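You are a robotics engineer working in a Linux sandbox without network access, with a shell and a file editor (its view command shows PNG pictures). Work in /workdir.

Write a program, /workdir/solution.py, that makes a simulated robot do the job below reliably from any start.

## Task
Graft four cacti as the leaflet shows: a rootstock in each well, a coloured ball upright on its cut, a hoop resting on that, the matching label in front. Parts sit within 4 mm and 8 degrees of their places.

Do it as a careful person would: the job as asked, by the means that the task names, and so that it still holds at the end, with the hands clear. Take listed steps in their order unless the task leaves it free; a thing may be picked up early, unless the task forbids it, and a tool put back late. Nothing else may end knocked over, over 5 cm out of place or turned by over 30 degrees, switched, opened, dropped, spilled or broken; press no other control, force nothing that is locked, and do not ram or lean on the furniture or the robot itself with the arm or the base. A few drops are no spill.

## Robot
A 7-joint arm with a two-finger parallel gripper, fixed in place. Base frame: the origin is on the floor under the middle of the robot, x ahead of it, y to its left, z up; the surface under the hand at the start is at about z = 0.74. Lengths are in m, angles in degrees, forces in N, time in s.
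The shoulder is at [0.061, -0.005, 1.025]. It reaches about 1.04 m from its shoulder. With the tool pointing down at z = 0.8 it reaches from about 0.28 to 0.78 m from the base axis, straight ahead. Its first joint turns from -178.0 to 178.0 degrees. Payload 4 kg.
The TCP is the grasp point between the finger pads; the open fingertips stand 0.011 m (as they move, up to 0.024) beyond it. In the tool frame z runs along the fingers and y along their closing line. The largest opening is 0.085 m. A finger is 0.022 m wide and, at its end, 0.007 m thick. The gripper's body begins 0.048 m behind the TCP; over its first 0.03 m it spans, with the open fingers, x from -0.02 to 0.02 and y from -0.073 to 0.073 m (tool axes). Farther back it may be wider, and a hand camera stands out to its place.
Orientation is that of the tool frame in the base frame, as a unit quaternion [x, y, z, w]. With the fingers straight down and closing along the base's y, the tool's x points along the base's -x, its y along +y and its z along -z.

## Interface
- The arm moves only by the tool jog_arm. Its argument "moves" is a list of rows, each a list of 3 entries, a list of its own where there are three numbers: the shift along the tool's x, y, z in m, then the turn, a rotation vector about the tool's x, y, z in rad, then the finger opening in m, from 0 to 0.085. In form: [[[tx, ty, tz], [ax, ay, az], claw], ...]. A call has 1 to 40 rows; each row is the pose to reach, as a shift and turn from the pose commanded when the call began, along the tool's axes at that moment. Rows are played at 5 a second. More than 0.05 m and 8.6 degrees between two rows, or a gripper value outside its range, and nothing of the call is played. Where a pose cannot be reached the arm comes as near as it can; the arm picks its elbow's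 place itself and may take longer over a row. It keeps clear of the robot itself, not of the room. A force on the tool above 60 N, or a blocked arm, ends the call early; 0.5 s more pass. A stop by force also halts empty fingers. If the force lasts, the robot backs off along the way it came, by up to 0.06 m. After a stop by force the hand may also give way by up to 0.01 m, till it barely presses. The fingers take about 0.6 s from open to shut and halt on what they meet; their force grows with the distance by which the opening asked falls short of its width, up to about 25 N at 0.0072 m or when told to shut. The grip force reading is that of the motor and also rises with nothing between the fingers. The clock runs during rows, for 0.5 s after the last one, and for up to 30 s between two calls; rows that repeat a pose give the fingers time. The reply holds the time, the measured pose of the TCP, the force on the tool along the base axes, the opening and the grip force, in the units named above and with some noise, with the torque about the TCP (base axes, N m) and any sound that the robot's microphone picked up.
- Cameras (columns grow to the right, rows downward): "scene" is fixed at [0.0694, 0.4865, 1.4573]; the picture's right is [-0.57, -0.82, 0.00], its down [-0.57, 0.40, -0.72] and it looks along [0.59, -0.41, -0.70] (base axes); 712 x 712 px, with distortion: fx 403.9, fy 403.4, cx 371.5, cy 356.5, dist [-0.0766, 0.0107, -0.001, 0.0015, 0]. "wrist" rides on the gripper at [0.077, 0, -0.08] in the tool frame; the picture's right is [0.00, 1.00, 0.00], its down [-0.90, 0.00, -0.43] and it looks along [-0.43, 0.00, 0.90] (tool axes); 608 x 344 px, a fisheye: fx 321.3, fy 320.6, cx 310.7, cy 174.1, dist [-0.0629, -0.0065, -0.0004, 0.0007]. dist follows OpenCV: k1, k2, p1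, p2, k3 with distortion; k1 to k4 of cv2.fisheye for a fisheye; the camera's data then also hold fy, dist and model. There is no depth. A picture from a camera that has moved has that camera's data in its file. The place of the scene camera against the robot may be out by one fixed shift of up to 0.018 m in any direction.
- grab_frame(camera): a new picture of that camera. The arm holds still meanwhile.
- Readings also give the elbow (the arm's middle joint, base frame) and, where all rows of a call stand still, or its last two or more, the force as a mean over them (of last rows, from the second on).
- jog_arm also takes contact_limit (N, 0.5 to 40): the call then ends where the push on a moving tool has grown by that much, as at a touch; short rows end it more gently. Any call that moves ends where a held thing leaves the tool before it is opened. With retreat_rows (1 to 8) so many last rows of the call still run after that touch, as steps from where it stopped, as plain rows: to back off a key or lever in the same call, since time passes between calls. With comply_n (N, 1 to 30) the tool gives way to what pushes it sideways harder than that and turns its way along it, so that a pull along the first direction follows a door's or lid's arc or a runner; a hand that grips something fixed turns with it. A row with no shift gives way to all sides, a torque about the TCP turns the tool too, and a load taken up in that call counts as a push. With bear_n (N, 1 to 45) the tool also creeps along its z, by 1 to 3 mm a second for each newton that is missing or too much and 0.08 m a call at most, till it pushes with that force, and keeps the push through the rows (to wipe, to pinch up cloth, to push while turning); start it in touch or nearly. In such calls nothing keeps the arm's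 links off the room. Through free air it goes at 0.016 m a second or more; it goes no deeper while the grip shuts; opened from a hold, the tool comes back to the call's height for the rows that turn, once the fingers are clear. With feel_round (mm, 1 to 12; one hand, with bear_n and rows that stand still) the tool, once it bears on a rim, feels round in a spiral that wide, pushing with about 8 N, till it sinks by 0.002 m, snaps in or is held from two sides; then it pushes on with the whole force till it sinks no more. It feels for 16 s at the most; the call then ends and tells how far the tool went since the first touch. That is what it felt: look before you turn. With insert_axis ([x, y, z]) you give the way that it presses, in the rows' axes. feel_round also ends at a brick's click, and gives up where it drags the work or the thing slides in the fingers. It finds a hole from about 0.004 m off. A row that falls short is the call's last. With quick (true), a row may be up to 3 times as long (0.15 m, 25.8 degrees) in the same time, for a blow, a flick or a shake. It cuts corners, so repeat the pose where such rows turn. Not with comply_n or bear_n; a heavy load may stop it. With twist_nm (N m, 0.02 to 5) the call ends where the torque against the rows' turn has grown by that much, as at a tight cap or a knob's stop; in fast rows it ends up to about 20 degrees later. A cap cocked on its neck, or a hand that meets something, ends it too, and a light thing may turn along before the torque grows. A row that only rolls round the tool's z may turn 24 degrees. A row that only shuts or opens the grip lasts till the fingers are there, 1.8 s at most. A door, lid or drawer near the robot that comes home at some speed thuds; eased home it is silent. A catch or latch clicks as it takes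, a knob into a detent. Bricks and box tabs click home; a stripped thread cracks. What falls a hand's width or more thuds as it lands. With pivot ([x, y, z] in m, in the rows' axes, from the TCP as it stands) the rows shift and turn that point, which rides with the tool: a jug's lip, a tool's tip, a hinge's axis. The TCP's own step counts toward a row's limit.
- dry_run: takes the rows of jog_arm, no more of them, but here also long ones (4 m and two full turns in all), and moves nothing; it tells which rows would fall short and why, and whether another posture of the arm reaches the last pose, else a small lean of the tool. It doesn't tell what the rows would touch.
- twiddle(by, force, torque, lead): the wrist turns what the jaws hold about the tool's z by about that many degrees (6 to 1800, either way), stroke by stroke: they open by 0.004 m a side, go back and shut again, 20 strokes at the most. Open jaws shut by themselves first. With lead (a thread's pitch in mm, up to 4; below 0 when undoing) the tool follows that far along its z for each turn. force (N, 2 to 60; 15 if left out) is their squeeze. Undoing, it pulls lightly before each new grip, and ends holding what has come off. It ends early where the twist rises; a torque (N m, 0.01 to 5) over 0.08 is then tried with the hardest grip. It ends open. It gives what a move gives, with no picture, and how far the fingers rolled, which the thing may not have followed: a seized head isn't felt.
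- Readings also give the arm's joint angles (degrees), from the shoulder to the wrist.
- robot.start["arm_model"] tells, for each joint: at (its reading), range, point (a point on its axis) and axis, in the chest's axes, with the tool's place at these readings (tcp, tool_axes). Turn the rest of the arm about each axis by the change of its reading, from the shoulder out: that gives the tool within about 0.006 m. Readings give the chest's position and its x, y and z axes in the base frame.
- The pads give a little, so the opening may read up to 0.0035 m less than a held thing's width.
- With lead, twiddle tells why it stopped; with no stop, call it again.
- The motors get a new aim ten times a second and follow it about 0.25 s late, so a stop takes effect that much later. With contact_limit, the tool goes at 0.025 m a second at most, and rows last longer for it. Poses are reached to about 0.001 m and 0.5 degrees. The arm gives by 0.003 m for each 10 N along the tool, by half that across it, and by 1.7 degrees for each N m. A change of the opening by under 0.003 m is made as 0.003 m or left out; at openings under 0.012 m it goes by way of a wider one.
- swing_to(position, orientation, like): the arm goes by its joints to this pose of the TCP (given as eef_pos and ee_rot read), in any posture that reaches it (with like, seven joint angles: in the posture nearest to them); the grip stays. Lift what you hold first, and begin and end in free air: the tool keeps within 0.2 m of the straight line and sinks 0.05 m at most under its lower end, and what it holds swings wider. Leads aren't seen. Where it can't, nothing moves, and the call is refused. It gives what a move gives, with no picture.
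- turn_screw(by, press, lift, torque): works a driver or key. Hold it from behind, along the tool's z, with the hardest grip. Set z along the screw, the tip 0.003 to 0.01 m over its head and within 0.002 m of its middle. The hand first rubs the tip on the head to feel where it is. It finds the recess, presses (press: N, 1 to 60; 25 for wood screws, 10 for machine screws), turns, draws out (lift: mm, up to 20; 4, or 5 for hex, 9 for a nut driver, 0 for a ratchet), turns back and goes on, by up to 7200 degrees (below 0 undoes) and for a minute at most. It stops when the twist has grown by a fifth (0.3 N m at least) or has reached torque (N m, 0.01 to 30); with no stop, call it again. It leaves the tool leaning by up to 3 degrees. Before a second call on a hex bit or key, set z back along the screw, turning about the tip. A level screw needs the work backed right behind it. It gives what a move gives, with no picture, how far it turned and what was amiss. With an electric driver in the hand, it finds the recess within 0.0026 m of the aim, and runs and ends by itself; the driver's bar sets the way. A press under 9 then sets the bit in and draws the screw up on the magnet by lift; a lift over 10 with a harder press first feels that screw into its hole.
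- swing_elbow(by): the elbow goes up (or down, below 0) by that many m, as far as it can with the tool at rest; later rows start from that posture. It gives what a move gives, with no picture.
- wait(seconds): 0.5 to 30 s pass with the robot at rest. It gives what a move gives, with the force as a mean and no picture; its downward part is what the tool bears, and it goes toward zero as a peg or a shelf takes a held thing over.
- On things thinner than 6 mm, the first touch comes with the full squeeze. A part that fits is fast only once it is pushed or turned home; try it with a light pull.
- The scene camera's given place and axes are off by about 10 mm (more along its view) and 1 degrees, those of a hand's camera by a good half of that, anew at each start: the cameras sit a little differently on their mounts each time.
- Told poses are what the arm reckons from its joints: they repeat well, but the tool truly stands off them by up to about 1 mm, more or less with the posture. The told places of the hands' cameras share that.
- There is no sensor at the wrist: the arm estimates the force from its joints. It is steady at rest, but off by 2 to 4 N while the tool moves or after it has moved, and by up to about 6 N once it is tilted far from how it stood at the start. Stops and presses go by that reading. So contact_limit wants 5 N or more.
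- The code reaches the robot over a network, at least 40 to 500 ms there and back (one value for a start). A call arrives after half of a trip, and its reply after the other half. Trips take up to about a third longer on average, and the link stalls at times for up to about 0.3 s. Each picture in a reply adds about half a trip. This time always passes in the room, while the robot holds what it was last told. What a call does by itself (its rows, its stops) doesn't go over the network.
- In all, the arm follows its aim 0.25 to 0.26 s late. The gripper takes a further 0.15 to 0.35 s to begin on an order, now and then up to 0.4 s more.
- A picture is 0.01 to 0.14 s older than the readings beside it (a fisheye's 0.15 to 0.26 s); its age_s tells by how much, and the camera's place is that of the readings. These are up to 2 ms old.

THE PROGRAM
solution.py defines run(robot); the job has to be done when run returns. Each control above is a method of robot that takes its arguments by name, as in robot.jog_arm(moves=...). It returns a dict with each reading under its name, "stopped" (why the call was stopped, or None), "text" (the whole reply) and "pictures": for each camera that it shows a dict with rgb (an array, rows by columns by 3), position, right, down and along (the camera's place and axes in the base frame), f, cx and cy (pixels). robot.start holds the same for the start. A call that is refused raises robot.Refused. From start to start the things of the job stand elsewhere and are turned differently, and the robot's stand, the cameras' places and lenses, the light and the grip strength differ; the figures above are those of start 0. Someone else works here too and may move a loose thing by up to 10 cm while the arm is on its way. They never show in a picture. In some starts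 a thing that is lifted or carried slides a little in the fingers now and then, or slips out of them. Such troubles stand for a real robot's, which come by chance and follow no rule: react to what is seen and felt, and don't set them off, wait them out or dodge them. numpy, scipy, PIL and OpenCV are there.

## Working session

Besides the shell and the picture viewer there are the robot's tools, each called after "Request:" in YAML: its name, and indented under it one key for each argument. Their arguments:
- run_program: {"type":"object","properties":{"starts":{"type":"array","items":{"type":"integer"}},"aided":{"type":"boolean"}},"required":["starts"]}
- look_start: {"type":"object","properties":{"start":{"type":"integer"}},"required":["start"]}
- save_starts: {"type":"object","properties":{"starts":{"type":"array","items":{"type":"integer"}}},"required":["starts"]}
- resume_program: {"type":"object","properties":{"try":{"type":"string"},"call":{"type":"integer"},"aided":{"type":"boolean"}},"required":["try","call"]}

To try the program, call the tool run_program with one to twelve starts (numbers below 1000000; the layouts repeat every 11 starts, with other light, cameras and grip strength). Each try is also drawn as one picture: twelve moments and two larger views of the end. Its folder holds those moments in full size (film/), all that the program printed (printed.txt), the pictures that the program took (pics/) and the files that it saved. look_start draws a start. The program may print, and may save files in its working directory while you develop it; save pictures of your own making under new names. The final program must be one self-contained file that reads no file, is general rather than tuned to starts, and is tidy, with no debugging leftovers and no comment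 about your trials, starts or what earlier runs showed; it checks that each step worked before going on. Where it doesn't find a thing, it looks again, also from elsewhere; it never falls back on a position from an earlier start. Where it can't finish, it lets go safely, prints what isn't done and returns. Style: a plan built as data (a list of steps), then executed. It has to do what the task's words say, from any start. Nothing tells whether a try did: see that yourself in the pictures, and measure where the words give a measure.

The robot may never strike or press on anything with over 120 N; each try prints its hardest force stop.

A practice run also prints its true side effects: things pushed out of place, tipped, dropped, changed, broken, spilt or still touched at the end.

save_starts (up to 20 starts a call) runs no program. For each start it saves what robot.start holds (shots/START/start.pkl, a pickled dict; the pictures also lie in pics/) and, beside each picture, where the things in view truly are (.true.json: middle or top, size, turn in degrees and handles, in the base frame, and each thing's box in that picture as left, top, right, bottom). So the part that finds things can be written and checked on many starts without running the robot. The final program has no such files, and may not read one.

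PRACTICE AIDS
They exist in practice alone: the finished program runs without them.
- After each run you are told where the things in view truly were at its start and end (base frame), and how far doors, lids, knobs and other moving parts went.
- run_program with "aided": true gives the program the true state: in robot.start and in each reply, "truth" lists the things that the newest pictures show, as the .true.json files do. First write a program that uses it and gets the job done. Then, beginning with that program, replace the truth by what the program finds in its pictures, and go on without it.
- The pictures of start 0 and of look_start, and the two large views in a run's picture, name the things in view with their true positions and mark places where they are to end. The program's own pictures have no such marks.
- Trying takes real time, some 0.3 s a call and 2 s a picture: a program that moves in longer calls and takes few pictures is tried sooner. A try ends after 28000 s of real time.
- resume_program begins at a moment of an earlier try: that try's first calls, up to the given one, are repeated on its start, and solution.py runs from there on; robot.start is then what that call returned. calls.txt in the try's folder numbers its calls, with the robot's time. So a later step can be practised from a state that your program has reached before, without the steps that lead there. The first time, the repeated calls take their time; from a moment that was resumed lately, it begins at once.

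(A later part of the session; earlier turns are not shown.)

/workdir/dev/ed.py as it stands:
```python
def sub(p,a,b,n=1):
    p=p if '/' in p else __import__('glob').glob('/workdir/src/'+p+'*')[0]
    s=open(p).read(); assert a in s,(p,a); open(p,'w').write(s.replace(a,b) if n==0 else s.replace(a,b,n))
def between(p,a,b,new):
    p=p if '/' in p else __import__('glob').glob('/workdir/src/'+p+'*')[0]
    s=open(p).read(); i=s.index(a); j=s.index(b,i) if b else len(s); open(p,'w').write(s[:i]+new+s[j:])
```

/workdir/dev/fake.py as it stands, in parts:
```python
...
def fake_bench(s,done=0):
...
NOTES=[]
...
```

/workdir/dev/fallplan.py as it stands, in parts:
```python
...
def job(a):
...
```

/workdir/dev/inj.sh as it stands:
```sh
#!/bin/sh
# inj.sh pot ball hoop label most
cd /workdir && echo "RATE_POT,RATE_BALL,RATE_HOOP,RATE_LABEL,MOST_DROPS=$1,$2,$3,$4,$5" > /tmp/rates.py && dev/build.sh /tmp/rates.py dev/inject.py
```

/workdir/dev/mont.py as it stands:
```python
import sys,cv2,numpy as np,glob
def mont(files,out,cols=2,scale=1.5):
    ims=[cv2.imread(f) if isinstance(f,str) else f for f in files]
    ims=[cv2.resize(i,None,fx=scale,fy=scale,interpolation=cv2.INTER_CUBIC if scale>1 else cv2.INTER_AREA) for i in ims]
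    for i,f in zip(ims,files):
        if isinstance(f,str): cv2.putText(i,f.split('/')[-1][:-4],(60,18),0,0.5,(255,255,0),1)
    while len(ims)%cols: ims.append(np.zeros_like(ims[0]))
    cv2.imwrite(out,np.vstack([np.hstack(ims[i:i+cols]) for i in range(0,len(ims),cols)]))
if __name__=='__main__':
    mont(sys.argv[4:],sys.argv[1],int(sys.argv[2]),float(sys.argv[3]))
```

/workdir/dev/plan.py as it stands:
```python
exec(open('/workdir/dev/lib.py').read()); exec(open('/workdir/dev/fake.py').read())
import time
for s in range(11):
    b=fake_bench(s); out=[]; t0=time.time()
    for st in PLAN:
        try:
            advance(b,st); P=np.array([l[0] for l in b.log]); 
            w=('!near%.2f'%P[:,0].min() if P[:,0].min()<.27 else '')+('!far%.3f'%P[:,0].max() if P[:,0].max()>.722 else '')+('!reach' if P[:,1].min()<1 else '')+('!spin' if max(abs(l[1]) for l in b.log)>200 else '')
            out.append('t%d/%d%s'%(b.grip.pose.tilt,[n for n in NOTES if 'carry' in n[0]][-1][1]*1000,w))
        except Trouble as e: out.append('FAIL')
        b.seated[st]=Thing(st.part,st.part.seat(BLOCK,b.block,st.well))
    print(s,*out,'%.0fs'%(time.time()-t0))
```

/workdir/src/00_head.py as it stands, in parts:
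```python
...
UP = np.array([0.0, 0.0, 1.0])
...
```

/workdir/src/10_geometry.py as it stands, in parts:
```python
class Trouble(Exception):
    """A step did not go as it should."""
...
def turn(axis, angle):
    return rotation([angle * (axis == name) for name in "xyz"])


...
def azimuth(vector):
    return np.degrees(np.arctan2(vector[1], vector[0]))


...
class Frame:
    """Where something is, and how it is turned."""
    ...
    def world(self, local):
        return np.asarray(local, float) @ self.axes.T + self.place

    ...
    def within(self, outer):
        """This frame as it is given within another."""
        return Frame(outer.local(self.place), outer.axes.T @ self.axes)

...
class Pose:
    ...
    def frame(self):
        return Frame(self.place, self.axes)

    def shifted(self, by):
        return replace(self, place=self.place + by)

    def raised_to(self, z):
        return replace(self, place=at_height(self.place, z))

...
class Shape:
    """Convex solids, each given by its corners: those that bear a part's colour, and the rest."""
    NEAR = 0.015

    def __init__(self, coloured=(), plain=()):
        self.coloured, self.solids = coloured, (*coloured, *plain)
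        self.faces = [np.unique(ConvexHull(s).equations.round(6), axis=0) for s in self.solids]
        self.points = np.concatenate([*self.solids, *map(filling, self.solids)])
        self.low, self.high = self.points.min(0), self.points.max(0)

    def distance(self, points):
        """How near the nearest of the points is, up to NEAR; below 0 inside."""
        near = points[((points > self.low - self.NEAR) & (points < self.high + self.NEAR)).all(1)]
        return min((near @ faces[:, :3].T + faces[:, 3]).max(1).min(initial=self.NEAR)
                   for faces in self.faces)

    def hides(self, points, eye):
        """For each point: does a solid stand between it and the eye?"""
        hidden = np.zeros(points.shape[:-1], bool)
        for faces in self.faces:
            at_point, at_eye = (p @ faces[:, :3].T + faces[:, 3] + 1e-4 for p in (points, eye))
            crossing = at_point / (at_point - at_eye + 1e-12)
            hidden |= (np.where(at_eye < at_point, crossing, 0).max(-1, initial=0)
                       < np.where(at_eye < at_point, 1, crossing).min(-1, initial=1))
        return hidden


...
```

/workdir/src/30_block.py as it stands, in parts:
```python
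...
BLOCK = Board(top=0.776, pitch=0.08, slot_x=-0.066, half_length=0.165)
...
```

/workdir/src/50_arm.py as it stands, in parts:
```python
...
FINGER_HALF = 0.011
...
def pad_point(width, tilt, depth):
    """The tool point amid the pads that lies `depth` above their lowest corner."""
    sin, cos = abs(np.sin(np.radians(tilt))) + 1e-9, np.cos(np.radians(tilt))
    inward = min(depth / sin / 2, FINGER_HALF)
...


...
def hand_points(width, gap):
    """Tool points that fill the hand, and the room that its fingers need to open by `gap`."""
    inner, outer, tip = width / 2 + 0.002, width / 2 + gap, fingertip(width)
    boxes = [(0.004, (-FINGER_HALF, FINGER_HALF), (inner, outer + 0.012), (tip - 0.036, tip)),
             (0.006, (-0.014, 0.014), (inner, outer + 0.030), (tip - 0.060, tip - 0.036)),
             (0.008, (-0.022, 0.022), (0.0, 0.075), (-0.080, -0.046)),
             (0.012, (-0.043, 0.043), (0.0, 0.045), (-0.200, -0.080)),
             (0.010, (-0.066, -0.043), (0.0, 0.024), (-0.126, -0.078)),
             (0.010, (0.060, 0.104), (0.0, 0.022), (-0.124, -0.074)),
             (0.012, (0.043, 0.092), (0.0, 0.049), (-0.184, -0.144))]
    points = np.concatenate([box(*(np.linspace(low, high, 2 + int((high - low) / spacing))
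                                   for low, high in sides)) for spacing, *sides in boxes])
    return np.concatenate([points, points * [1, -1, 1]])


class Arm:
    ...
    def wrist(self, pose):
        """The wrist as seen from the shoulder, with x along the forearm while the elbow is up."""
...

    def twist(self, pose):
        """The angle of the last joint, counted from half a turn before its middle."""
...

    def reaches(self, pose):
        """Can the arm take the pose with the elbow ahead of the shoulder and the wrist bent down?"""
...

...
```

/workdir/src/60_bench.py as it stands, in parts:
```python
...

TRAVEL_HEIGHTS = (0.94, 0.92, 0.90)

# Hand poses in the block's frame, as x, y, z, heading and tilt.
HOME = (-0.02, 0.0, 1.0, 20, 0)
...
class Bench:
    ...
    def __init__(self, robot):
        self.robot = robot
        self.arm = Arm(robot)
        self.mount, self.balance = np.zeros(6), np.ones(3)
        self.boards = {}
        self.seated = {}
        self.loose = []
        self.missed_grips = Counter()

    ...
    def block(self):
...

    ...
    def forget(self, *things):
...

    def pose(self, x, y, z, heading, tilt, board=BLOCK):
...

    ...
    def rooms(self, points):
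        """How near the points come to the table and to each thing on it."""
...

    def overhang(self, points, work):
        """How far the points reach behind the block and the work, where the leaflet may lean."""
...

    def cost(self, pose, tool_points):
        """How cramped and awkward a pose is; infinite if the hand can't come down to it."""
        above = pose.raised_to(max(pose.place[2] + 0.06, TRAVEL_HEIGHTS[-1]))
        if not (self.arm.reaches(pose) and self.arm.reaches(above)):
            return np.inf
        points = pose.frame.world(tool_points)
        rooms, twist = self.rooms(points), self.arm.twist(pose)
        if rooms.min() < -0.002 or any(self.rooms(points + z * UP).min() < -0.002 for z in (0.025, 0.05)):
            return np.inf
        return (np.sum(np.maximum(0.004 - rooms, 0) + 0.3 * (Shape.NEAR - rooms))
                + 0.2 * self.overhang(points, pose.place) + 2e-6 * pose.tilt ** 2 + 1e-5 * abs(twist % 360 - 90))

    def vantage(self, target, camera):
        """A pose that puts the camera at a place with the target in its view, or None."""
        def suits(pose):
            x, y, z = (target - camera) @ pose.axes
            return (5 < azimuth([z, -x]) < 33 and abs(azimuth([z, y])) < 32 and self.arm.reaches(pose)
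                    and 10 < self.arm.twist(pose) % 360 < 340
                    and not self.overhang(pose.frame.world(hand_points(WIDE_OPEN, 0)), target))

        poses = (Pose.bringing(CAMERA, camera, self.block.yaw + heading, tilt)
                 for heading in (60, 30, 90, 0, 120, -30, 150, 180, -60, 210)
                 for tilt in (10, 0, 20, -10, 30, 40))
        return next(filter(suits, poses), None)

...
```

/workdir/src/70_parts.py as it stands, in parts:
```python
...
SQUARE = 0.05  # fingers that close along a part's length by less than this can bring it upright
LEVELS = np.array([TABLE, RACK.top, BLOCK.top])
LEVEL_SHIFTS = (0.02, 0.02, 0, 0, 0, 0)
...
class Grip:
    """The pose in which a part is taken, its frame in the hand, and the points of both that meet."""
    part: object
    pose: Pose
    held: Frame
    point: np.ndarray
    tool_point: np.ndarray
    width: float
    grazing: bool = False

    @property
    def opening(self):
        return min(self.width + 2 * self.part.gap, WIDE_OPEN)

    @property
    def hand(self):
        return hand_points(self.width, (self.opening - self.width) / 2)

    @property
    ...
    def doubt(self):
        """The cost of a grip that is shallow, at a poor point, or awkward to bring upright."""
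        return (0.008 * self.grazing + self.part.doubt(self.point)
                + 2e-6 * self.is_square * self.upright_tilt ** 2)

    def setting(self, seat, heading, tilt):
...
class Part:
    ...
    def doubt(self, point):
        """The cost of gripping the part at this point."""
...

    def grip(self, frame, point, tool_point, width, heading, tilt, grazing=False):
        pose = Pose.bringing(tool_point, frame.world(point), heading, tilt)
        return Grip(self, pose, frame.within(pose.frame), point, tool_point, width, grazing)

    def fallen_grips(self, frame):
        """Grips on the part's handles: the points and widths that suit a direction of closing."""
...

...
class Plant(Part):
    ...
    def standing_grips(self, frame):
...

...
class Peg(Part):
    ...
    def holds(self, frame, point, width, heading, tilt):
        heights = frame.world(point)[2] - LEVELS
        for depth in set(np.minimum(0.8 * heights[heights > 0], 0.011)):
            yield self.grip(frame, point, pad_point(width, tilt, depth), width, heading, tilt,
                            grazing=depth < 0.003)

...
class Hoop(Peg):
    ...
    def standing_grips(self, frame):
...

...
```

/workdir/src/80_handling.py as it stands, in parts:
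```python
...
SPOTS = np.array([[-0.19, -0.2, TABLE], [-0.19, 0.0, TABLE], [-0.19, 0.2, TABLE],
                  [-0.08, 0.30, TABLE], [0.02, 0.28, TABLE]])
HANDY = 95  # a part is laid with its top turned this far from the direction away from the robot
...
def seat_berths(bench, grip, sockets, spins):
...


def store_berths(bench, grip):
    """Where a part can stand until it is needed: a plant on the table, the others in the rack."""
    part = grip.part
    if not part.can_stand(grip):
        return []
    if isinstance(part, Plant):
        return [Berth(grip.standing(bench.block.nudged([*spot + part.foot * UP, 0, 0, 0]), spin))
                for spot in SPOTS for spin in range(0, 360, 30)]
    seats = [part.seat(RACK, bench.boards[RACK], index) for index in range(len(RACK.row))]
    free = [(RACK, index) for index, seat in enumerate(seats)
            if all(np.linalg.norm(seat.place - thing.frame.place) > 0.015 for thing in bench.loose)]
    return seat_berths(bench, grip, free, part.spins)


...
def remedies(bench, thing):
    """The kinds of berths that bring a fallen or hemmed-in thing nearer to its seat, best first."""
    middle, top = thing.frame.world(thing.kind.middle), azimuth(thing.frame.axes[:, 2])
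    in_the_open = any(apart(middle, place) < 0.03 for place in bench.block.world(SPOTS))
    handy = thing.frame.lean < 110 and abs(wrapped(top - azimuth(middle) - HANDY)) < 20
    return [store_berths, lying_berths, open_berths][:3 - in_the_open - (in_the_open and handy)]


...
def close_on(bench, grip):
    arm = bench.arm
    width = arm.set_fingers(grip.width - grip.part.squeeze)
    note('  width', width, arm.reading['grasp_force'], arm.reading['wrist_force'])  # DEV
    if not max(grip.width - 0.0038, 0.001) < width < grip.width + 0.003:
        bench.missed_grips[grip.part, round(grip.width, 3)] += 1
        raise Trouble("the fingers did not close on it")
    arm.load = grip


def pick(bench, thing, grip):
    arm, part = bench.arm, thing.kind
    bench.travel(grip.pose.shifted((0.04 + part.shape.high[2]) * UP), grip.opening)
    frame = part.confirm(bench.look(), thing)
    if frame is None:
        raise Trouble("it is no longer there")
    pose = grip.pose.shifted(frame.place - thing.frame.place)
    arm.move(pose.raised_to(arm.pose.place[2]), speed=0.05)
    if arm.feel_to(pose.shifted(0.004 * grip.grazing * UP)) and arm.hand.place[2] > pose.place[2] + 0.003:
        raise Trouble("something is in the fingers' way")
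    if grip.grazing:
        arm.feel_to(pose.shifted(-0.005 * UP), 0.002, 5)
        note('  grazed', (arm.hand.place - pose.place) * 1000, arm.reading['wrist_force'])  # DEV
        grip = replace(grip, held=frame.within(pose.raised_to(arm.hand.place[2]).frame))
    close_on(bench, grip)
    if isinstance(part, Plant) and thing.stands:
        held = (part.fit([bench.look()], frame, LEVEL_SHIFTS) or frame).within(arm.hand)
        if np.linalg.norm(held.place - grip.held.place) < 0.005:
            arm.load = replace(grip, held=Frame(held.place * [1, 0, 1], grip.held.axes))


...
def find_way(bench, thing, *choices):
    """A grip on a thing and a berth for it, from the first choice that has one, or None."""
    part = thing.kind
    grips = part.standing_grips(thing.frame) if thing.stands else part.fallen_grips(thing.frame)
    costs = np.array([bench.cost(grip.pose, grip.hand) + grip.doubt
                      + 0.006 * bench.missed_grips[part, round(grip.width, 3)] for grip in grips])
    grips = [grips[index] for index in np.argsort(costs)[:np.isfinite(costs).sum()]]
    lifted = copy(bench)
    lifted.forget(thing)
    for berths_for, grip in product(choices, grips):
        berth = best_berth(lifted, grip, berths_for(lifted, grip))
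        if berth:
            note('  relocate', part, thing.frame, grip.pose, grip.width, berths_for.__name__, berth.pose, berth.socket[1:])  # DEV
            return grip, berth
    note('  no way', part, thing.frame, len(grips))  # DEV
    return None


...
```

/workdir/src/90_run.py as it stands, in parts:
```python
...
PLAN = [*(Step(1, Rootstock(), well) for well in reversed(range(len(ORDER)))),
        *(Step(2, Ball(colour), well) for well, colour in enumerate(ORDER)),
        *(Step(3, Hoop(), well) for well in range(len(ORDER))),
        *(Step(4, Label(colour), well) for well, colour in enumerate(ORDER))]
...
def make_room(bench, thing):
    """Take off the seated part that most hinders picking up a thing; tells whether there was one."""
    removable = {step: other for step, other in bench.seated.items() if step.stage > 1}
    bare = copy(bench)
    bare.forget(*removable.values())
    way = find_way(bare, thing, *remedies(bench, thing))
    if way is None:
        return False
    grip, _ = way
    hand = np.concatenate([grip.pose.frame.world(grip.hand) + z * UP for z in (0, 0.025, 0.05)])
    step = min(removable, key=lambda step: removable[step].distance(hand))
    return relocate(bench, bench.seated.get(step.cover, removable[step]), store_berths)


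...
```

```bash
cd /workdir && export OMP_NUM_THREADS=1 && cat dev/fake.py && cat > /tmp/e.py <<'EOF'
exec(open('/workdir/dev/ed.py').read())
sub('10','''    NEAR = 0.015
''','''    NEAR, THIN = 0.015, 0.004
''')
sub('10','''        self.points = np.concatenate([*self.solids''','''        self.pads = [max(self.THIN + (faces @ [*solid.mean(0), 1]).max(), 0)
                     for solid, faces in zip(self.solids, self.faces)]
        self.points = np.concatenate([*self.solids''')
between('10','        """How near the nearest of the points is','    def hides','''        """How near the nearest of the points is, up to NEAR; below 0 inside. Thin solids are padded."""
        near = points[((points > self.low - self.NEAR) & (points < self.high + self.NEAR)).all(1)]
        return min((near @ faces[:, :3].T + faces[:, 3] - pad).max(1).min(initial=self.NEAR)
                   for faces, pad in zip(self.faces, self.pads))

''')
sub('70','''    """The pose in which a part is taken, its frame in the hand, and the points of both that meet."""''',
'''    """The pose in which a part is taken, its frame in the hand, and the points of both that meet.

    The part is `width` wide there, and the fingers reach `depth` below that point.
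    """''')
sub('70','''    grazing: bool = False

''','''    depth: float

    @property
    def grazing(self):
        return self.depth < 0.003

''')
sub('70','''(0.008 * self.grazing + self.part.doubt(self.point)
                + 2e-6 * self.is_square * self.upright_tilt ** 2)
''','''(1.1 * max(FULL_DEPTH - 0.002 - self.depth, 0) + self.part.doubt(self.point)
                + 2e-6 * self.is_square * self.upright_tilt ** 2)

    def likeness(self, other):
        """0 for a grip of another kind, 1 for one of the same kind, and 3 if it is all but the same."""
        if other.part != self.part or abs(other.width - self.width) > 0.001:
            return 0
        change = other.held.within(self.held)
        return 1 + 2 * (np.linalg.norm(change.place) < 0.012 and np.linalg.norm(change.turning) < 20)
''')
sub('70','heading, tilt, grazing=False):','heading, tilt, depth=FULL_DEPTH):')
sub('70','point, tool_point, width, grazing)','point, tool_point, width, depth)')
sub('70','''heights[heights > 0], 0.011)):
            yield self.grip(frame, point, pad_point(width, tilt, depth), width, heading, tilt,
                            grazing=depth < 0.003)''','''heights[heights > 0], FULL_DEPTH)):
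            yield self.grip(frame, point, pad_point(width, tilt, depth), width, heading, tilt, depth)''')
sub('70','LEVELS = ','FULL_DEPTH = 0.011\nLEVELS = ')
sub('60','self.missed_grips = Counter()','self.failed_grips = []')
sub('80','        bench.missed_grips[grip.part, round(grip.width, 3)] += 1\n','        bench.failed_grips.append(grip)\n')
sub('80','''        raise Trouble("something is in the fingers' way")''','''        bench.failed_grips.append(grip)
        raise Trouble("something is in the fingers' way")''')
sub('80','0.006 * bench.missed_grips[part, round(grip.width, 3)] for','0.004 * sum(map(grip.likeness, bench.failed_grips)) for')
EOF
python3 /tmp/e.py; cat dev/lib.py | head -30; grep -n "missed_grips\|grazing" dev/*.py src/*.py | cut -c1-150
```

```text
# offline planning bench with a perfect fake robot
LAY=pickle.load(open('/workdir/dev/layouts.pkl','rb'))
class FakeRobot:
    Refused=RuntimeError
    def __init__(s,start): s.start=start
def kind_of(t):
    n=t['name']; c=n.split()[0]
    return Rootstock() if 'root' in n else Hoop() if 'hoop' in n else Ball(c) if 'ball' in n else Label(c)
def fake_bench(s,done=0):
    p,yaw,T,start=LAY[s]; b=Bench(FakeRobot(start)); b.boards[BLOCK]=Frame.upright(*p[:2],yaw); b.boards[RACK]=b.block.nudged([.0048,-.335,0,0,0,0])
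    for t in T:
        k=kind_of(t); z={Rootstock:.785,Ball:.751,Hoop:.874,Label:.802}[type(k)]
        b.loose.append(Thing(k,Frame.upright(*t['centre'][:2],yaw,z)))
    for st in PLAN[:done]:
        t=min((t for t in b.loose if t.kind==st.part),key=lambda t:apart(t.frame.place,b.block.place)); b.loose.remove(t)
        b.seated[st]=Thing(st.part,st.part.seat(BLOCK,b.block,st.well))
    b.log=[]
    def move(*goals,speed=.2,beyond=25):
        fr,last=b.arm.path(b.arm.pose,goals,speed,beyond); h=b.arm.pose.heading
        for g in goals:
            g=b.arm.wound(g,h,beyond); b.log.append(((np.linalg.norm(b.arm.wrist(g).place),b.arm.reaches(g)),g.heading-h)); h=g.heading
        b.arm.pose=last
    b.arm.move=move
    return b
def pick(b,thing,grip): b.arm.pose=b.arm.wound(grip.pose,0); b.arm.load=grip; b.grip=grip; b.log=[]
def deliver(b,berth):
    arm,part,held=b.arm,b.arm.load.part,b.arm.load.held; b.berth=berth
    start,end=(pose.frame.carrying(held).within(b.block) for pose in (arm.pose,berth.pose))
    b.carry(berth.pose.shifted(part.hover*UP),part.corners(start,end))
NOTES=[]
def note(*a): NOTES.append(a)
import glob,pickle,sys,os,json
import numpy as np, cv2
sys.path.insert(0,'/workdir/dev')
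from mont import mont
np.set_printoptions(precision=4,suppress=True,linewidth=200)
def note(*a):
    if VERB[0]: print(*a)
VERB=[True]
def truly(*a): return ""
for f in sorted(glob.glob('/workdir/src/*.py')):
    exec(compile(open(f).read(),f,'exec'),globals())
Frame.__repr__ = lambda s: 'F(%.4f %.4f %.4f y%.1f l%.1f)' % (*s.place, s.yaw, s.lean)
Pose.__repr__ = lambda s: 'P(%.4f %.4f %.4f h%.1f t%.1f)' % (*s.place, s.heading, s.tilt)
def load(run):
    out=[]
    with open('/workdir/runs/%s/log.pkl'%run,'rb') as f:
        while True:
            try: n,kw,r=pickle.load(f)
            except EOFError: break
            for c,p in r.get('pictures',{}).items():
                p['rgb']=cv2.imdecode(np.frombuffer(p['rgb'],np.uint8),1)
            out.append((n,kw,r))
    return out
def pics(run):
    L=load(run); out=[]; last=L[0][2]
    for i,(n,kw,r) in enumerate(L):
        if 'eef_pos' in r: last=r
        if n=='grab_frame' and 'wrist' in r['pictures']:
            out.append(dict(i=i,pic=r['pictures']['wrist'],reading=last,truth=r.get('truth')))
    import re
src/70_parts.py:29:    def grazing(self):
src/80_handling.py:86:    if arm.feel_to(pose.shifted(0.004 * grip.grazing * UP)) and arm.hand.place[2] > pose.place[2] + 0.003:
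src/80_handling.py:89:    if grip.grazing:
```

```bash
cd /workdir && export OMP_NUM_THREADS=1 && python3 - <<'EOF'
exec(open('/workdir/dev/ed.py').read())
sub('70','other.held.within(self.held)','other.pose.frame.within(self.pose.frame)')
EOF
python3 dev/plan.py; sed -i 's/NEAR, THIN = 0.015, 0.004/NEAR, THIN = 0.015, 0.000/' src/10_geometry.py; python3 dev/plan.py | head -4;  sed -i 's/NEAR, THIN = 0.015, 0.000/NEAR, THIN = 0.015, 0.004/' src/10_geometry.py
```

```text
0 t-10/57 t10/57 t0/52 t-20/52 t0/31 t0/31 t0/31 t0/13 t10/58 t10/58 t10/58 t10/52 t19/44 t19/44 t19/44 t19/44 17s
1 t0/57 t0/57 t10/52 t0/52 t0/37 t0/13 t0/13 t0/13 t10/58 t10/58 t16/58 t28/52 t19/44 FAIL t19/44 t19/44 18s
2 t0/57 t20/64 t-10/57 t-20/52 t0/31 t0/13 t0/25 t0/13 t10/58 t10/58 t10/58 t10/52 t19/44 t19/44 t19/44 t19/44 16s
3 t0/57 t10/52 t0/52 t20/57 t0/31 t-10/31 t0/31 t0/13 t10/58 t10/58 t10/58 t10/52 t19/44 t19/44 t19/44 t19/44 17s
4 t0/57 t0/57 t10/57 t0/52 t0/31 t0/31 t0/31 t0/13 t10/58 t10/58 t10/58 t10/52 t19/44 t19/44 t19/44 t19/44 19s
5 t0/57 t0/57 t0/52 t0/52 t0/31 t0/13 t0/13 t0/13 t10/58 t10/58 t13/58 t22/52 t19/44 FAIL t19/44 t19/44 19s
6 t0/57 t0/57 t0/52 t-10/52 t0/37 t0/13 t0/37 t0/13 t10/58 t10/58 t16/58 t28/52 t19/44 t19/44 t19/44 t19/44 19s
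7 t0/57 t10/57 t0/52 t20/57 t0/31 t0/13 t0/31 t0/13 t10/58 t10/58 t10/58 t10/52 t19/44 t19/44 t19/44 t19/44 16s
8 t0/57 t0/57 t0/52 t10/52 t0/37 t0/13 t0/13 t0/13 t10/58 t10/58 t10/58 t10/52 t19/44 t19/44 t19/44 t19/44 18s
9 t10/52 t0/57 t0/57 t-20/52 t0/37 t0/31 t-10/31 t0/13 t10/58 t10/58 t10/58 t10/52 t19/44 t19/44 t19/44 t19/44 15s
10 t0/57 t0/57 t0/57 t0/52 t0/13 t0/13 t0/13 t0/13 t10/58 t10/58 t10/58 t16/52 t19/44 t19/44 t19/44 t19/44 19s
0 t-10/57 t10/57 t0/52 t-20/52 t0/31 t0/31 t0/31 t0/13 t10/58 t10/58 t10/58 t10/52 t19/44 t19/44 t19/44 t19/44 16s
1 t0/57 t0/57 t10/52 t0/52 t0/37 t0/13 t0/13 t0/13 t10/58 t10/58 t16/58 t28/52 t19/44 FAIL t19/44 t19/44 18s
2 t0/57 t20/64 t-10/57 t-20/52 t0/31 t0/13 t0/25 t0/13 t10/58 t10/58 t10/58 t10/52 t19/44 t19/44 t19/44 t19/44 15s
3 t0/57 t10/52 t0/52 t20/57 t0/31 t-10/31 t0/31 t0/13 t10/58 t10/58 t10/58 t10/52 t19/44 t19/44 t19/44 t19/44 18s
```

```bash
cd /workdir && export OMP_NUM_THREADS=1; cat > /tmp/t.py <<'EOF'
exec(open('/workdir/dev/lib.py').read()); exec(open('/workdir/dev/fake.py').read())
for s in range(11):
    b=fake_bench(s,12)
    print(s,b.block,b.arm.shoulder,b.arm.upper_arm+b.arm.forearm, end=' ')
    t=max(b.loose,key=lambda t:np.linalg.norm(t.frame.place))
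    g=t.kind.standing_grips(t.frame)[0]
    ab=g.pose.raised_to(max(g.pose.place[2]+.06,TRAVEL_HEIGHTS[-1]))
    print(t.kind,[ '%.4f'%np.linalg.norm(b.arm.wrist(p).place) for p in (g.pose,ab)],b.arm.reaches(g.pose),b.arm.reaches(ab), b.cost(g.pose,g.hand))
EOF
python3 /tmp/t.py
```

```text
0 F(0.6066 -0.1582 0.0000 y-13.0 l0.0) [ 0.0599 -0.0001  1.0249] 0.735213617931102 yellow label ['0.5866', '0.6042'] True True 0.021515859408530614
1 F(0.5779 -0.1920 0.0000 y-1.1 l0.0) [ 0.0603 -0.0001  1.0247] 0.7352062142982296 orange label ['0.6121', '0.6290'] True True 0.021920765934216886
2 F(0.4079 -0.4659 0.0000 y-53.9 l0.0) [0.06  0.    1.025] 0.7352250954210527 yellow label ['0.5747', '0.5926'] True True 0.020706934406741404
3 F(0.5797 -0.1218 0.0000 y-10.1 l0.0) [0.0599 0.     1.0247] 0.7351845376914706 yellow label ['0.5555', '0.5741'] True True 0.022030506375147297
4 F(0.6061 0.0124 0.0000 y7.5 l0.0) [0.0599 0.0001 1.0248] 0.7352814549787494 yellow label ['0.5815', '0.5992'] True True 0.02266169281223078
5 F(0.5714 -0.1721 0.0000 y-0.2 l0.0) [ 0.06   -0.0002  1.0247] 0.7352542510454694 orange label ['0.5991', '0.6163'] True True 0.021919998043680566
6 F(0.5990 -0.1432 0.0000 y3.8 l0.0) [ 0.0601 -0.0002  1.0248] 0.7352683499923642 yellow label ['0.6504', '0.6663'] True True 0.023081762827416193
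7 F(0.6294 -0.0051 0.0000 y4.4 l0.0) [ 0.06   -0.0002  1.0247] 0.7351866684668898 yellow label ['0.5939', '0.6113'] True True 0.021613960294980788
8 F(0.5692 -0.1673 0.0000 y-9.0 l0.0) [0.06   0.0001 1.0247] 0.7351656689095959 yellow label ['0.5874', '0.6050'] True True 0.021045234600932227
9 F(0.5842 -0.1215 0.0000 y-10.0 l0.0) [0.06   0.     1.0248] 0.7351513543528825 yellow label ['0.5574', '0.5759'] True True 0.02203080330615546
10 F(0.5811 -0.1656 0.0000 y-4.2 l0.0) [ 0.06   -0.0002  1.0246] 0.7351835703443695 yellow label ['0.6167', '0.6335'] True True 0.021719450212582456
```

```bash
cd /workdir && export OMP_NUM_THREADS=1 && timeout 560 python3 dev/fallplan.py 22 hoop label ball
```

```text
hoop
  Counter({'s': 14, 'ls': 8})
  11s
label
  Counter({'lX': 12, 'ls': 6, 'X': 2, 'ols': 1, 'olX': 1})
  2s
  lX L2 done13 (-0.126 -0.204) z0.740 lean90 top-8
  lX L7 done14 (-0.204 -0.232) z0.740 lean90 top143
  lX L8 done13 (-0.121 -0.024) z0.740 lean90 top53
  X L9 done15 (0.049 0.043) z0.776 lean90 top91
  X L10 done14 (0.076 -0.277) z0.740 lean90 top-72
  olX L1 done12 (0.041 -0.299) z0.770 lean90 top-142
  lX L5 done12 (-0.175 -0.141) z0.740 lean90 top49
  lX L0 done12 (-0.070 -0.079) z0.776 lean90 top23
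  lX L2 done14 (-0.185 0.127) z0.740 lean90 top3
  lX L4 done12 (-0.112 -0.008) z0.740 lean90 top-58
  lX L7 done14 (-0.091 -0.434) z0.770 lean90 top121
  lX L8 done14 (-0.172 -0.110) z0.740 lean90 top142
  lX L10 done14 (0.058 -0.308) z0.770 lean90 top26
  lX L1 done12 (-0.136 -0.177) z0.740 lean90 top45
  lX L5 done12 (-0.193 -0.058) z0.740 lean90 top-7
ball
  Counter({'ls': 12, 'ols': 4, 's': 3, 'os': 2, 'X': 1})
  4s
  X L0 done4 (-0.070 0.191) z0.740 lean52 top23
```

```bash
cd /workdir && export OMP_NUM_THREADS=1 && cat > /tmp/t.py <<'EOF'
src=open('/workdir/dev/fallplan.py').read().split('import multiprocessing')[0]
exec(src)
for i in (1,4,7):
    NOTES.clear(); print(job(('label',i)))
    for n in NOTES: print(*n)
EOF
python3 /tmp/t.py
```

```text
('lX', 1.115600824356079, 'L2 done13 (-0.126 -0.204) z0.740 lean90 top-8')
  relocate yellow label F(0.1780 -0.5008 0.7410 y-62.0 l90.0) P(0.1611 -0.4690 0.7669 h118.0 t20.0) 0.012 lying_berths P(0.1191 -0.4364 0.7669 h202.4 t20.0) ()
  carry lift 0.044 P(0.1611 -0.4690 0.8109 h118.0 t20.0) P(0.1191 -0.4364 0.8109 h202.4 t20.0)
  no way yellow label F(0.1524 -0.4226 0.7410 y17.3 l90.0) 98
('ols', 2.049234390258789, 'L6 done14 (-0.067 0.183) z0.740 lean90 top25')
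  relocate pink label F(0.5373 0.0448 0.7410 y29.1 l90.0) P(0.5190 0.0365 0.7613 h119.1 t-35.0) 0.063 open_berths P(0.4979 0.1520 0.7613 h119.1 t-35.0) ()
  carry lift 0.044 P(0.5190 0.0365 0.8053 h119.1 t-35.0) P(0.4979 0.1520 0.8053 h119.1 t-35.0)
  relocate pink label F(0.5161 0.1603 0.7410 y48.0 l90.0) P(0.4901 0.1458 0.7665 h29.1 t-35.0) 0.011999999999999997 lying_berths P(0.5029 0.1413 0.7665 h111.8 t-35.0) ()
  carry lift 0.044 P(0.4901 0.1458 0.8105 h29.1 t-35.0) P(0.5029 0.1413 0.8105 h111.8 t-35.0)
  relocate pink label F(0.4918 0.1689 0.7410 y152.2 l90.0) P(0.4879 0.1787 0.7636 h111.8 t-50.0) 0.03399999999999999 store_berths P(0.5088 -0.4098 0.8126 h3.8 t40.0) (0,)
  carry lift 0.068 P(0.4879 0.1787 0.8316 h111.8 t-50.0) P(0.5088 -0.4098 0.8566 h3.8 t40.0)
('X', 0.9343111515045166, 'L9 done15 (0.049 0.043) z0.776 lean90 top91')
  no way orange label F(0.6431 -0.0684 0.7770 y81.1 l90.0) 0
```

```bash
cd /workdir && export OMP_NUM_THREADS=1 && python3 - <<'EOF'
exec(open('/workdir/dev/ed.py').read())
sub('80','''def store_berths(''','''def slot_berths(bench, grip):
    """A label's own slot, once all that is left to do is labels."""
    undone = [step for step in PLAN if step not in bench.seated]
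    if not (grip.is_square and all(isinstance(step.part, Label) for step in undone)):
        return []
    sockets = [(BLOCK, step.well) for step in undone if step.part == grip.part]
    return seat_berths(bench, grip, sockets, grip.part.spins)


def store_berths(''')
sub('80','[store_berths, lying_berths, open_berths][:3 - in','[slot_berths, store_berths, lying_berths, open_berths][:4 - in')
EOF
timeout 560 python3 dev/fallplan.py 44 label pot
```

```text
label
  Counter({'lX': 27, 'ls': 11, 'olX': 3, 'X': 2, 'ols': 1})
  2s
  lX L2 done13 (-0.126 -0.204) z0.740 lean90 top-8
  lX L7 done14 (-0.204 -0.232) z0.740 lean90 top143
  lX L8 done13 (-0.121 -0.024) z0.740 lean90 top53
  X L9 done15 (0.049 0.043) z0.776 lean90 top91
  X L10 done14 (0.076 -0.277) z0.740 lean90 top-72
  olX L1 done12 (0.041 -0.299) z0.770 lean90 top-142
  lX L5 done12 (-0.175 -0.141) z0.740 lean90 top49
  lX L0 done12 (-0.070 -0.079) z0.776 lean90 top23
  lX L2 done14 (-0.185 0.127) z0.740 lean90 top3
  lX L4 done12 (-0.112 -0.008) z0.740 lean90 top-58
  lX L7 done14 (-0.091 -0.434) z0.770 lean90 top121
  lX L8 done14 (-0.172 -0.110) z0.740 lean90 top142
  lX L10 done14 (0.058 -0.308) z0.770 lean90 top26
  lX L1 done12 (-0.136 -0.177) z0.740 lean90 top45
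  lX L5 done12 (-0.193 -0.058) z0.740 lean90 top-7
  lX L2 done12 (-0.028 -0.410) z0.770 lean90 top95
  lX L3 done13 (-0.194 0.020) z0.740 lean90 top-55
  lX L4 done14 (-0.220 -0.348) z0.740 lean90 top125
  olX L7 done12 (-0.126 -0.415) z0.740 lean90 top112
  lX L8 done14 (-0.205 -0.269) z0.740 lean90 top-36
  lX L10 done12 (-0.187 -0.221) z0.740 lean90 top-143
  lX L1 done12 (-0.078 -0.026) z0.776 lean90 top15
  lX L5 done12 (-0.172 -0.099) z0.740 lean90 top136
  lX L2 done12 (0.042 -0.330) z0.770 lean90 top-72
  lX L3 done12 (-0.191 -0.499) z0.740 lean90 top173
  lX L4 done13 (0.043 -0.328) z0.770 lean90 top44
  lX L6 done12 (-0.124 -0.185) z0.740 lean90 top-11
  lX L7 done12 (-0.145 0.004) z0.740 lean90 top-136
  olX L9 done14 (-0.012 0.159) z0.776 lean90 top31
  lX L10 done14 (0.010 -0.412) z0.770 lean90 top-58
  lX L1 done12 (-0.011 -0.434) z0.770 lean90 top-8
  lX L5 done12 (0.006 -0.315) z0.770 lean90 top151
pot
  Counter({'s': 31, 'ls': 9, 'X': 4})
  2s
  X L4 done3 (-0.079 0.281) z0.740 lean84 top-158
  X L7 done2 (0.092 0.109) z0.740 lean84 top99
  X L5 done0 (0.084 0.164) z0.740 lean84 top-104
  X L1 done0 (0.121 -0.159) z0.740 lean84 top-117
```

```bash
cd /workdir && export OMP_NUM_THREADS=1 && cat > /tmp/t.py <<'EOF'
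exec(open('/workdir/dev/lib.py').read()); exec(open('/workdir/dev/fake.py').read())
b=fake_bench(7,13); part=PLAN[13].part
b.forget(*[t for t in b.loose if t.kind==part])
place=b.block.world(SPOTS[0]); f=Frame(place+0.001*UP,turn('z',azimuth(place)+HANDY)@turn('y',90))
for g in part.fallen_grips(f):
    c=b.cost(g.pose,g.hand)
    if c<np.inf and g.is_square and abs(g.upright_tilt)<60 and g.width>.02:
        out=[]
        for be in slot_berths(b,g)+store_berths(b,g):
            p=be.pose.shifted(.002*UP); r=b.rooms(p.frame.world(g.hand)); i=r.argmin()
            out.append('%d %s %.1f'%(b.arm.reaches(p),(['table']+[str(t.kind)[:9] for t in b.fixtures+b.parts])[i],r.min()*1e3))
        print(g.pose,round(g.upright_tilt),out)
EOF
python3 /tmp/t.py
```

```text
P(0.4595 -0.2074 0.7625 h69.3 t-55.0) 35 ['0 table 15.0', '0 yellow ba -11.1', '0 orange la -3.5', '0 orange la -4.0', '1 orange la -3.5', '0 orange la -3.9']
P(0.4589 -0.2091 0.7636 h69.3 t-50.0) 40 ['0 table 15.0', '0 yellow ba -11.6', '0 orange la -3.2', '0 orange la -4.0', '1 orange la -3.2', '0 orange la -3.9']
P(0.4582 -0.2109 0.7644 h69.3 t-45.0) 45 ['0 table 15.0', '0 yellow ba -10.8', '0 pink labe -3.1', '0 orange la -4.0', '1 orange la -3.0', '0 orange la -3.9']
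P(0.4575 -0.2128 0.7651 h69.3 t-40.0) 50 ['0 table 15.0', '0 yellow ba -10.6', '0 orange la -3.2', '0 orange la -4.0', '0 orange la -3.2', '0 orange la -3.9']
P(0.4568 -0.2147 0.7655 h69.3 t-35.0) 55 ['0 table 15.0', '0 rootstock -11.0', '0 orange la -3.5', '0 orange la -4.0', '0 orange la -3.5', '0 orange la -3.9']
P(0.4568 -0.2147 0.7655 h249.3 t35.0) -55 ['0 table 15.0', '0 rootstock -11.0', '0 orange la -3.5', '0 orange la -4.0', '0 orange la -3.5', '0 orange la -3.9']
P(0.4575 -0.2128 0.7651 h249.3 t40.0) -50 ['0 table 15.0', '0 yellow ba -10.6', '0 orange la -3.2', '0 orange la -4.0', '0 orange la -3.2', '0 orange la -3.9']
P(0.4582 -0.2109 0.7644 h249.3 t45.0) -45 ['0 table 15.0', '0 yellow ba -10.8', '0 pink labe -3.1', '0 orange la -4.0', '1 orange la -3.0', '0 orange la -3.9']
```

```bash
cd /workdir && export OMP_NUM_THREADS=1 && python3 - <<'EOF'
exec(open('/workdir/dev/ed.py').read())
between('80','def slot_berths(','def store_berths(','')
sub('80','[slot_berths, store_berths, lying_berths, open_berths][:4 - in','[store_berths, lying_berths, open_berths][:3 - in')
sub('10','0.015, 0.004','0.015, 0.0035')
sub('50','''    boxes = [(0.004, (-FINGER_HALF, FINGER_HALF), (inner, outer + 0.012), (tip - 0.036, tip)),
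''','''    boxes = [(0.004, (-FINGER_HALF, FINGER_HALF), (inner, outer + 0.008), (tip - 0.003, tip)),
             (0.004, (-FINGER_HALF, FINGER_HALF), (inner, outer + 0.012), (tip - 0.036, tip - 0.006)),
''')
EOF
timeout 560 python3 dev/fallplan.py 44 label pot
```

```text
label
  Counter({'ls': 27, 'lX': 7, 's': 4, 'os': 2, 'X': 2, 'olX': 2})
  2s
  lX L2 done13 (-0.126 -0.204) z0.740 lean90 top-8
  X L9 done15 (0.049 0.043) z0.776 lean90 top91
  X L10 done14 (0.076 -0.277) z0.740 lean90 top-72
  lX L0 done12 (-0.070 -0.079) z0.776 lean90 top23
  lX L2 done14 (-0.185 0.127) z0.740 lean90 top3
  lX L2 done12 (-0.028 -0.410) z0.770 lean90 top95
  olX L7 done12 (-0.126 -0.415) z0.740 lean90 top112
  lX L2 done12 (0.042 -0.330) z0.770 lean90 top-72
  lX L3 done12 (-0.191 -0.499) z0.740 lean90 top173
  lX L7 done12 (-0.145 0.004) z0.740 lean90 top-136
  olX L9 done14 (-0.012 0.159) z0.776 lean90 top31
pot
  Counter({'s': 31, 'ls': 9, 'X': 4})
  2s
  X L4 done3 (-0.079 0.281) z0.740 lean84 top-158
  X L7 done2 (0.092 0.109) z0.740 lean84 top99
  X L5 done0 (0.084 0.164) z0.740 lean84 top-104
  X L1 done0 (0.121 -0.159) z0.740 lean84 top-117
```

```bash
cd /workdir && export OMP_NUM_THREADS=1 && sed -i 's/fake_bench(7,13)/fake_bench(2,13)/; s/slot_berths(b,g)+//' /tmp/t.py && python3 /tmp/t.py
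```

```text
P(0.1459 -0.4253 0.7625 h22.4 t-55.0) 35 ['0 orange la -3.3', '0 orange la -1.1', '1 orange la -2.9', '0 orange la 1.1']
P(0.1442 -0.4260 0.7636 h22.4 t-50.0) 40 ['0 orange la -3.3', '0 orange la -1.1', '0 orange la -2.9', '0 orange la 1.1']
P(0.1424 -0.4268 0.7644 h22.4 t-45.0) 45 ['0 orange la -2.9', '0 orange la -1.1', '0 orange la -2.9', '0 orange la 1.1']
P(0.1405 -0.4275 0.7651 h22.4 t-40.0) 50 ['0 orange la -2.5', '0 orange la -1.1', '0 orange la -2.5', '0 orange la 1.1']
P(0.1386 -0.4283 0.7655 h22.4 t-35.0) 55 ['0 orange la -2.2', '0 orange la -1.1', '0 orange la -2.2', '0 <__main__ -0.2']
P(0.1367 -0.4291 0.7658 h202.4 t30.0) -60 ['0 orange la -1.9', '0 orange la -1.1', '0 orange la -1.9', '0 orange la 1.1']
P(0.1386 -0.4283 0.7655 h202.4 t35.0) -55 ['0 orange la -2.2', '0 orange la -1.1', '0 orange la -2.2', '0 orange la 1.1']
P(0.1405 -0.4275 0.7651 h202.4 t40.0) -50 ['0 orange la -2.5', '0 orange la -1.1', '0 orange la -2.5', '0 orange la 1.1']
P(0.1424 -0.4268 0.7644 h202.4 t45.0) -45 ['0 orange la -2.9', '0 orange la -1.1', '0 orange la -2.9', '0 orange la 1.1']
```

```bash
cd /workdir && export OMP_NUM_THREADS=1 && python3 - <<'EOF'
exec(open('/workdir/dev/ed.py').read())
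sub('10','NEAR, THIN = 0.015, 0.0035','NEAR = 0.015')
between('10','        self.pads = ','        self.points = ','')
between('10','        """How near the nearest of the points is','    def hides','''        """How near the nearest of the points is, up to NEAR; below 0 inside."""
        near = points[((points > self.low - self.NEAR) & (points < self.high + self.NEAR)).all(1)]
        return min((near @ faces[:, :3].T + faces[:, 3]).max(1).min(initial=self.NEAR)
                   for faces in self.faces)

''')
between('60','        points = pose.frame.world(tool_points)','    def vantage','''        points, rooms = pose.frame.world(tool_points), Shape.NEAR
        for height in APPROACH:
            rooms = np.minimum(rooms, self.rooms(points + height * UP))
            if rooms.min() < -0.002:
                return np.inf
        cramped = np.interp(rooms, [-0.002, 0.001, 0.004, Shape.NEAR], [0.04, 0.007, 0.003, 0]).sum()
        awkward = 2e-6 * pose.tilt ** 2 + 1e-5 * abs(self.arm.twist(pose) % 360 - 90)
        return cramped + awkward + 0.2 * self.overhang(points, pose.place)

''')
sub('60','TRAVEL_HEIGHTS = (0.94, 0.92, 0.90)\n','TRAVEL_HEIGHTS = (0.94, 0.92, 0.90)\nAPPROACH = (0.0, 0.025, 0.05)  # heights above a pose at which the hand needs room to come down to it\n')
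sub('90','+ z * UP for z in (0, 0.025, 0.05)])','+ height * UP for height in APPROACH])')
EOF
python3 dev/plan.py > /tmp/p.txt & timeout 560 python3 dev/fallplan.py 33 label; wait; cat /tmp/p.txt; dev/inj.sh .2 .2 .3 .3 6
```

```text
label
  Counter({'ls': 22, 'X': 3, 's': 3, 'lX': 3, 'os': 2})
  3s
  X L9 done15 (0.049 0.043) z0.776 lean90 top91
  X L10 done14 (0.076 -0.277) z0.740 lean90 top-72
  lX L0 done12 (-0.070 -0.079) z0.776 lean90 top23
  X L3 done15 (0.037 0.068) z0.776 lean90 top104
  lX L2 done12 (-0.028 -0.410) z0.770 lean90 top95
  lX L7 done12 (-0.126 -0.415) z0.740 lean90 top112
0 t-10/57 t10/57 t0/52 t-20/52 t0/31 t0/31 t0/31 t0/13 t10/58 t10/58 t10/58 t10/52 t19/44 t19/44 t19/44 t19/44 25s
1 t0/57 t0/57 t10/52 t0/52 t0/37 t0/13 t0/13 t0/13 t10/58 t10/58 t16/58 t28/52 t19/44 FAIL t19/44 t19/44 18s
2 t0/57 t20/64 t-10/57 t-20/52 t0/31 t0/13 t0/19 t0/13 t10/58 t10/58 t10/58 t10/52 t19/44 t19/44 t19/44 t19/44 13s
3 t0/57 t10/52 t0/52 t20/57 t0/31 t0/31 t0/31 t0/13 t10/58 t10/58 t10/58 t10/52 t19/44 t19/44 t19/44 t19/44 14s
4 t0/57 t0/57 t10/57 t0/52 t0/31 t0/31 t0/31 t0/13 t10/58 t10/58 t10/58 t10/52 t19/44 t19/44 t19/44 t19/44 15s
5 t-10/57 t0/57 t0/52 t0/52 t0/31 t0/13 t0/13 t0/13 t10/58 t10/58 t13/58 t22/52 t19/44 FAIL t19/44 t19/44 14s
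6 t0/57 t0/57 t0/52 t-10/52 t0/37 t0/13 t0/37 t0/13 t10/58 t10/58 t16/58 t28/52 t19/44 t19/44 t19/44 t19/44 16s
7 t0/57 t10/57 t0/52 t20/57 t0/25 t0/13 t0/25 t0/13 t10/58 t10/58 t10/58 t10/52 t19/44 t19/44 t19/44 t19/44 14s
8 t0/57 t0/57 t-10/57 t10/52 t0/37 t0/13 t0/13 t0/13 t10/58 t10/58 t10/58 t10/52 t19/44 t19/44 t19/44 t19/44 16s
9 t10/52 t0/57 t0/57 t-20/52 t0/37 t0/31 t-10/31 t0/13 t10/58 t10/58 t10/58 t10/52 t19/44 t19/44 t19/44 t19/44 14s
10 t0/57 t0/57 t0/57 t0/52 t0/13 t0/13 t0/13 t0/13 t10/58 t10/58 t10/58 t16/52 t19/44 t19/44 t19/44 t19/44 15s
```

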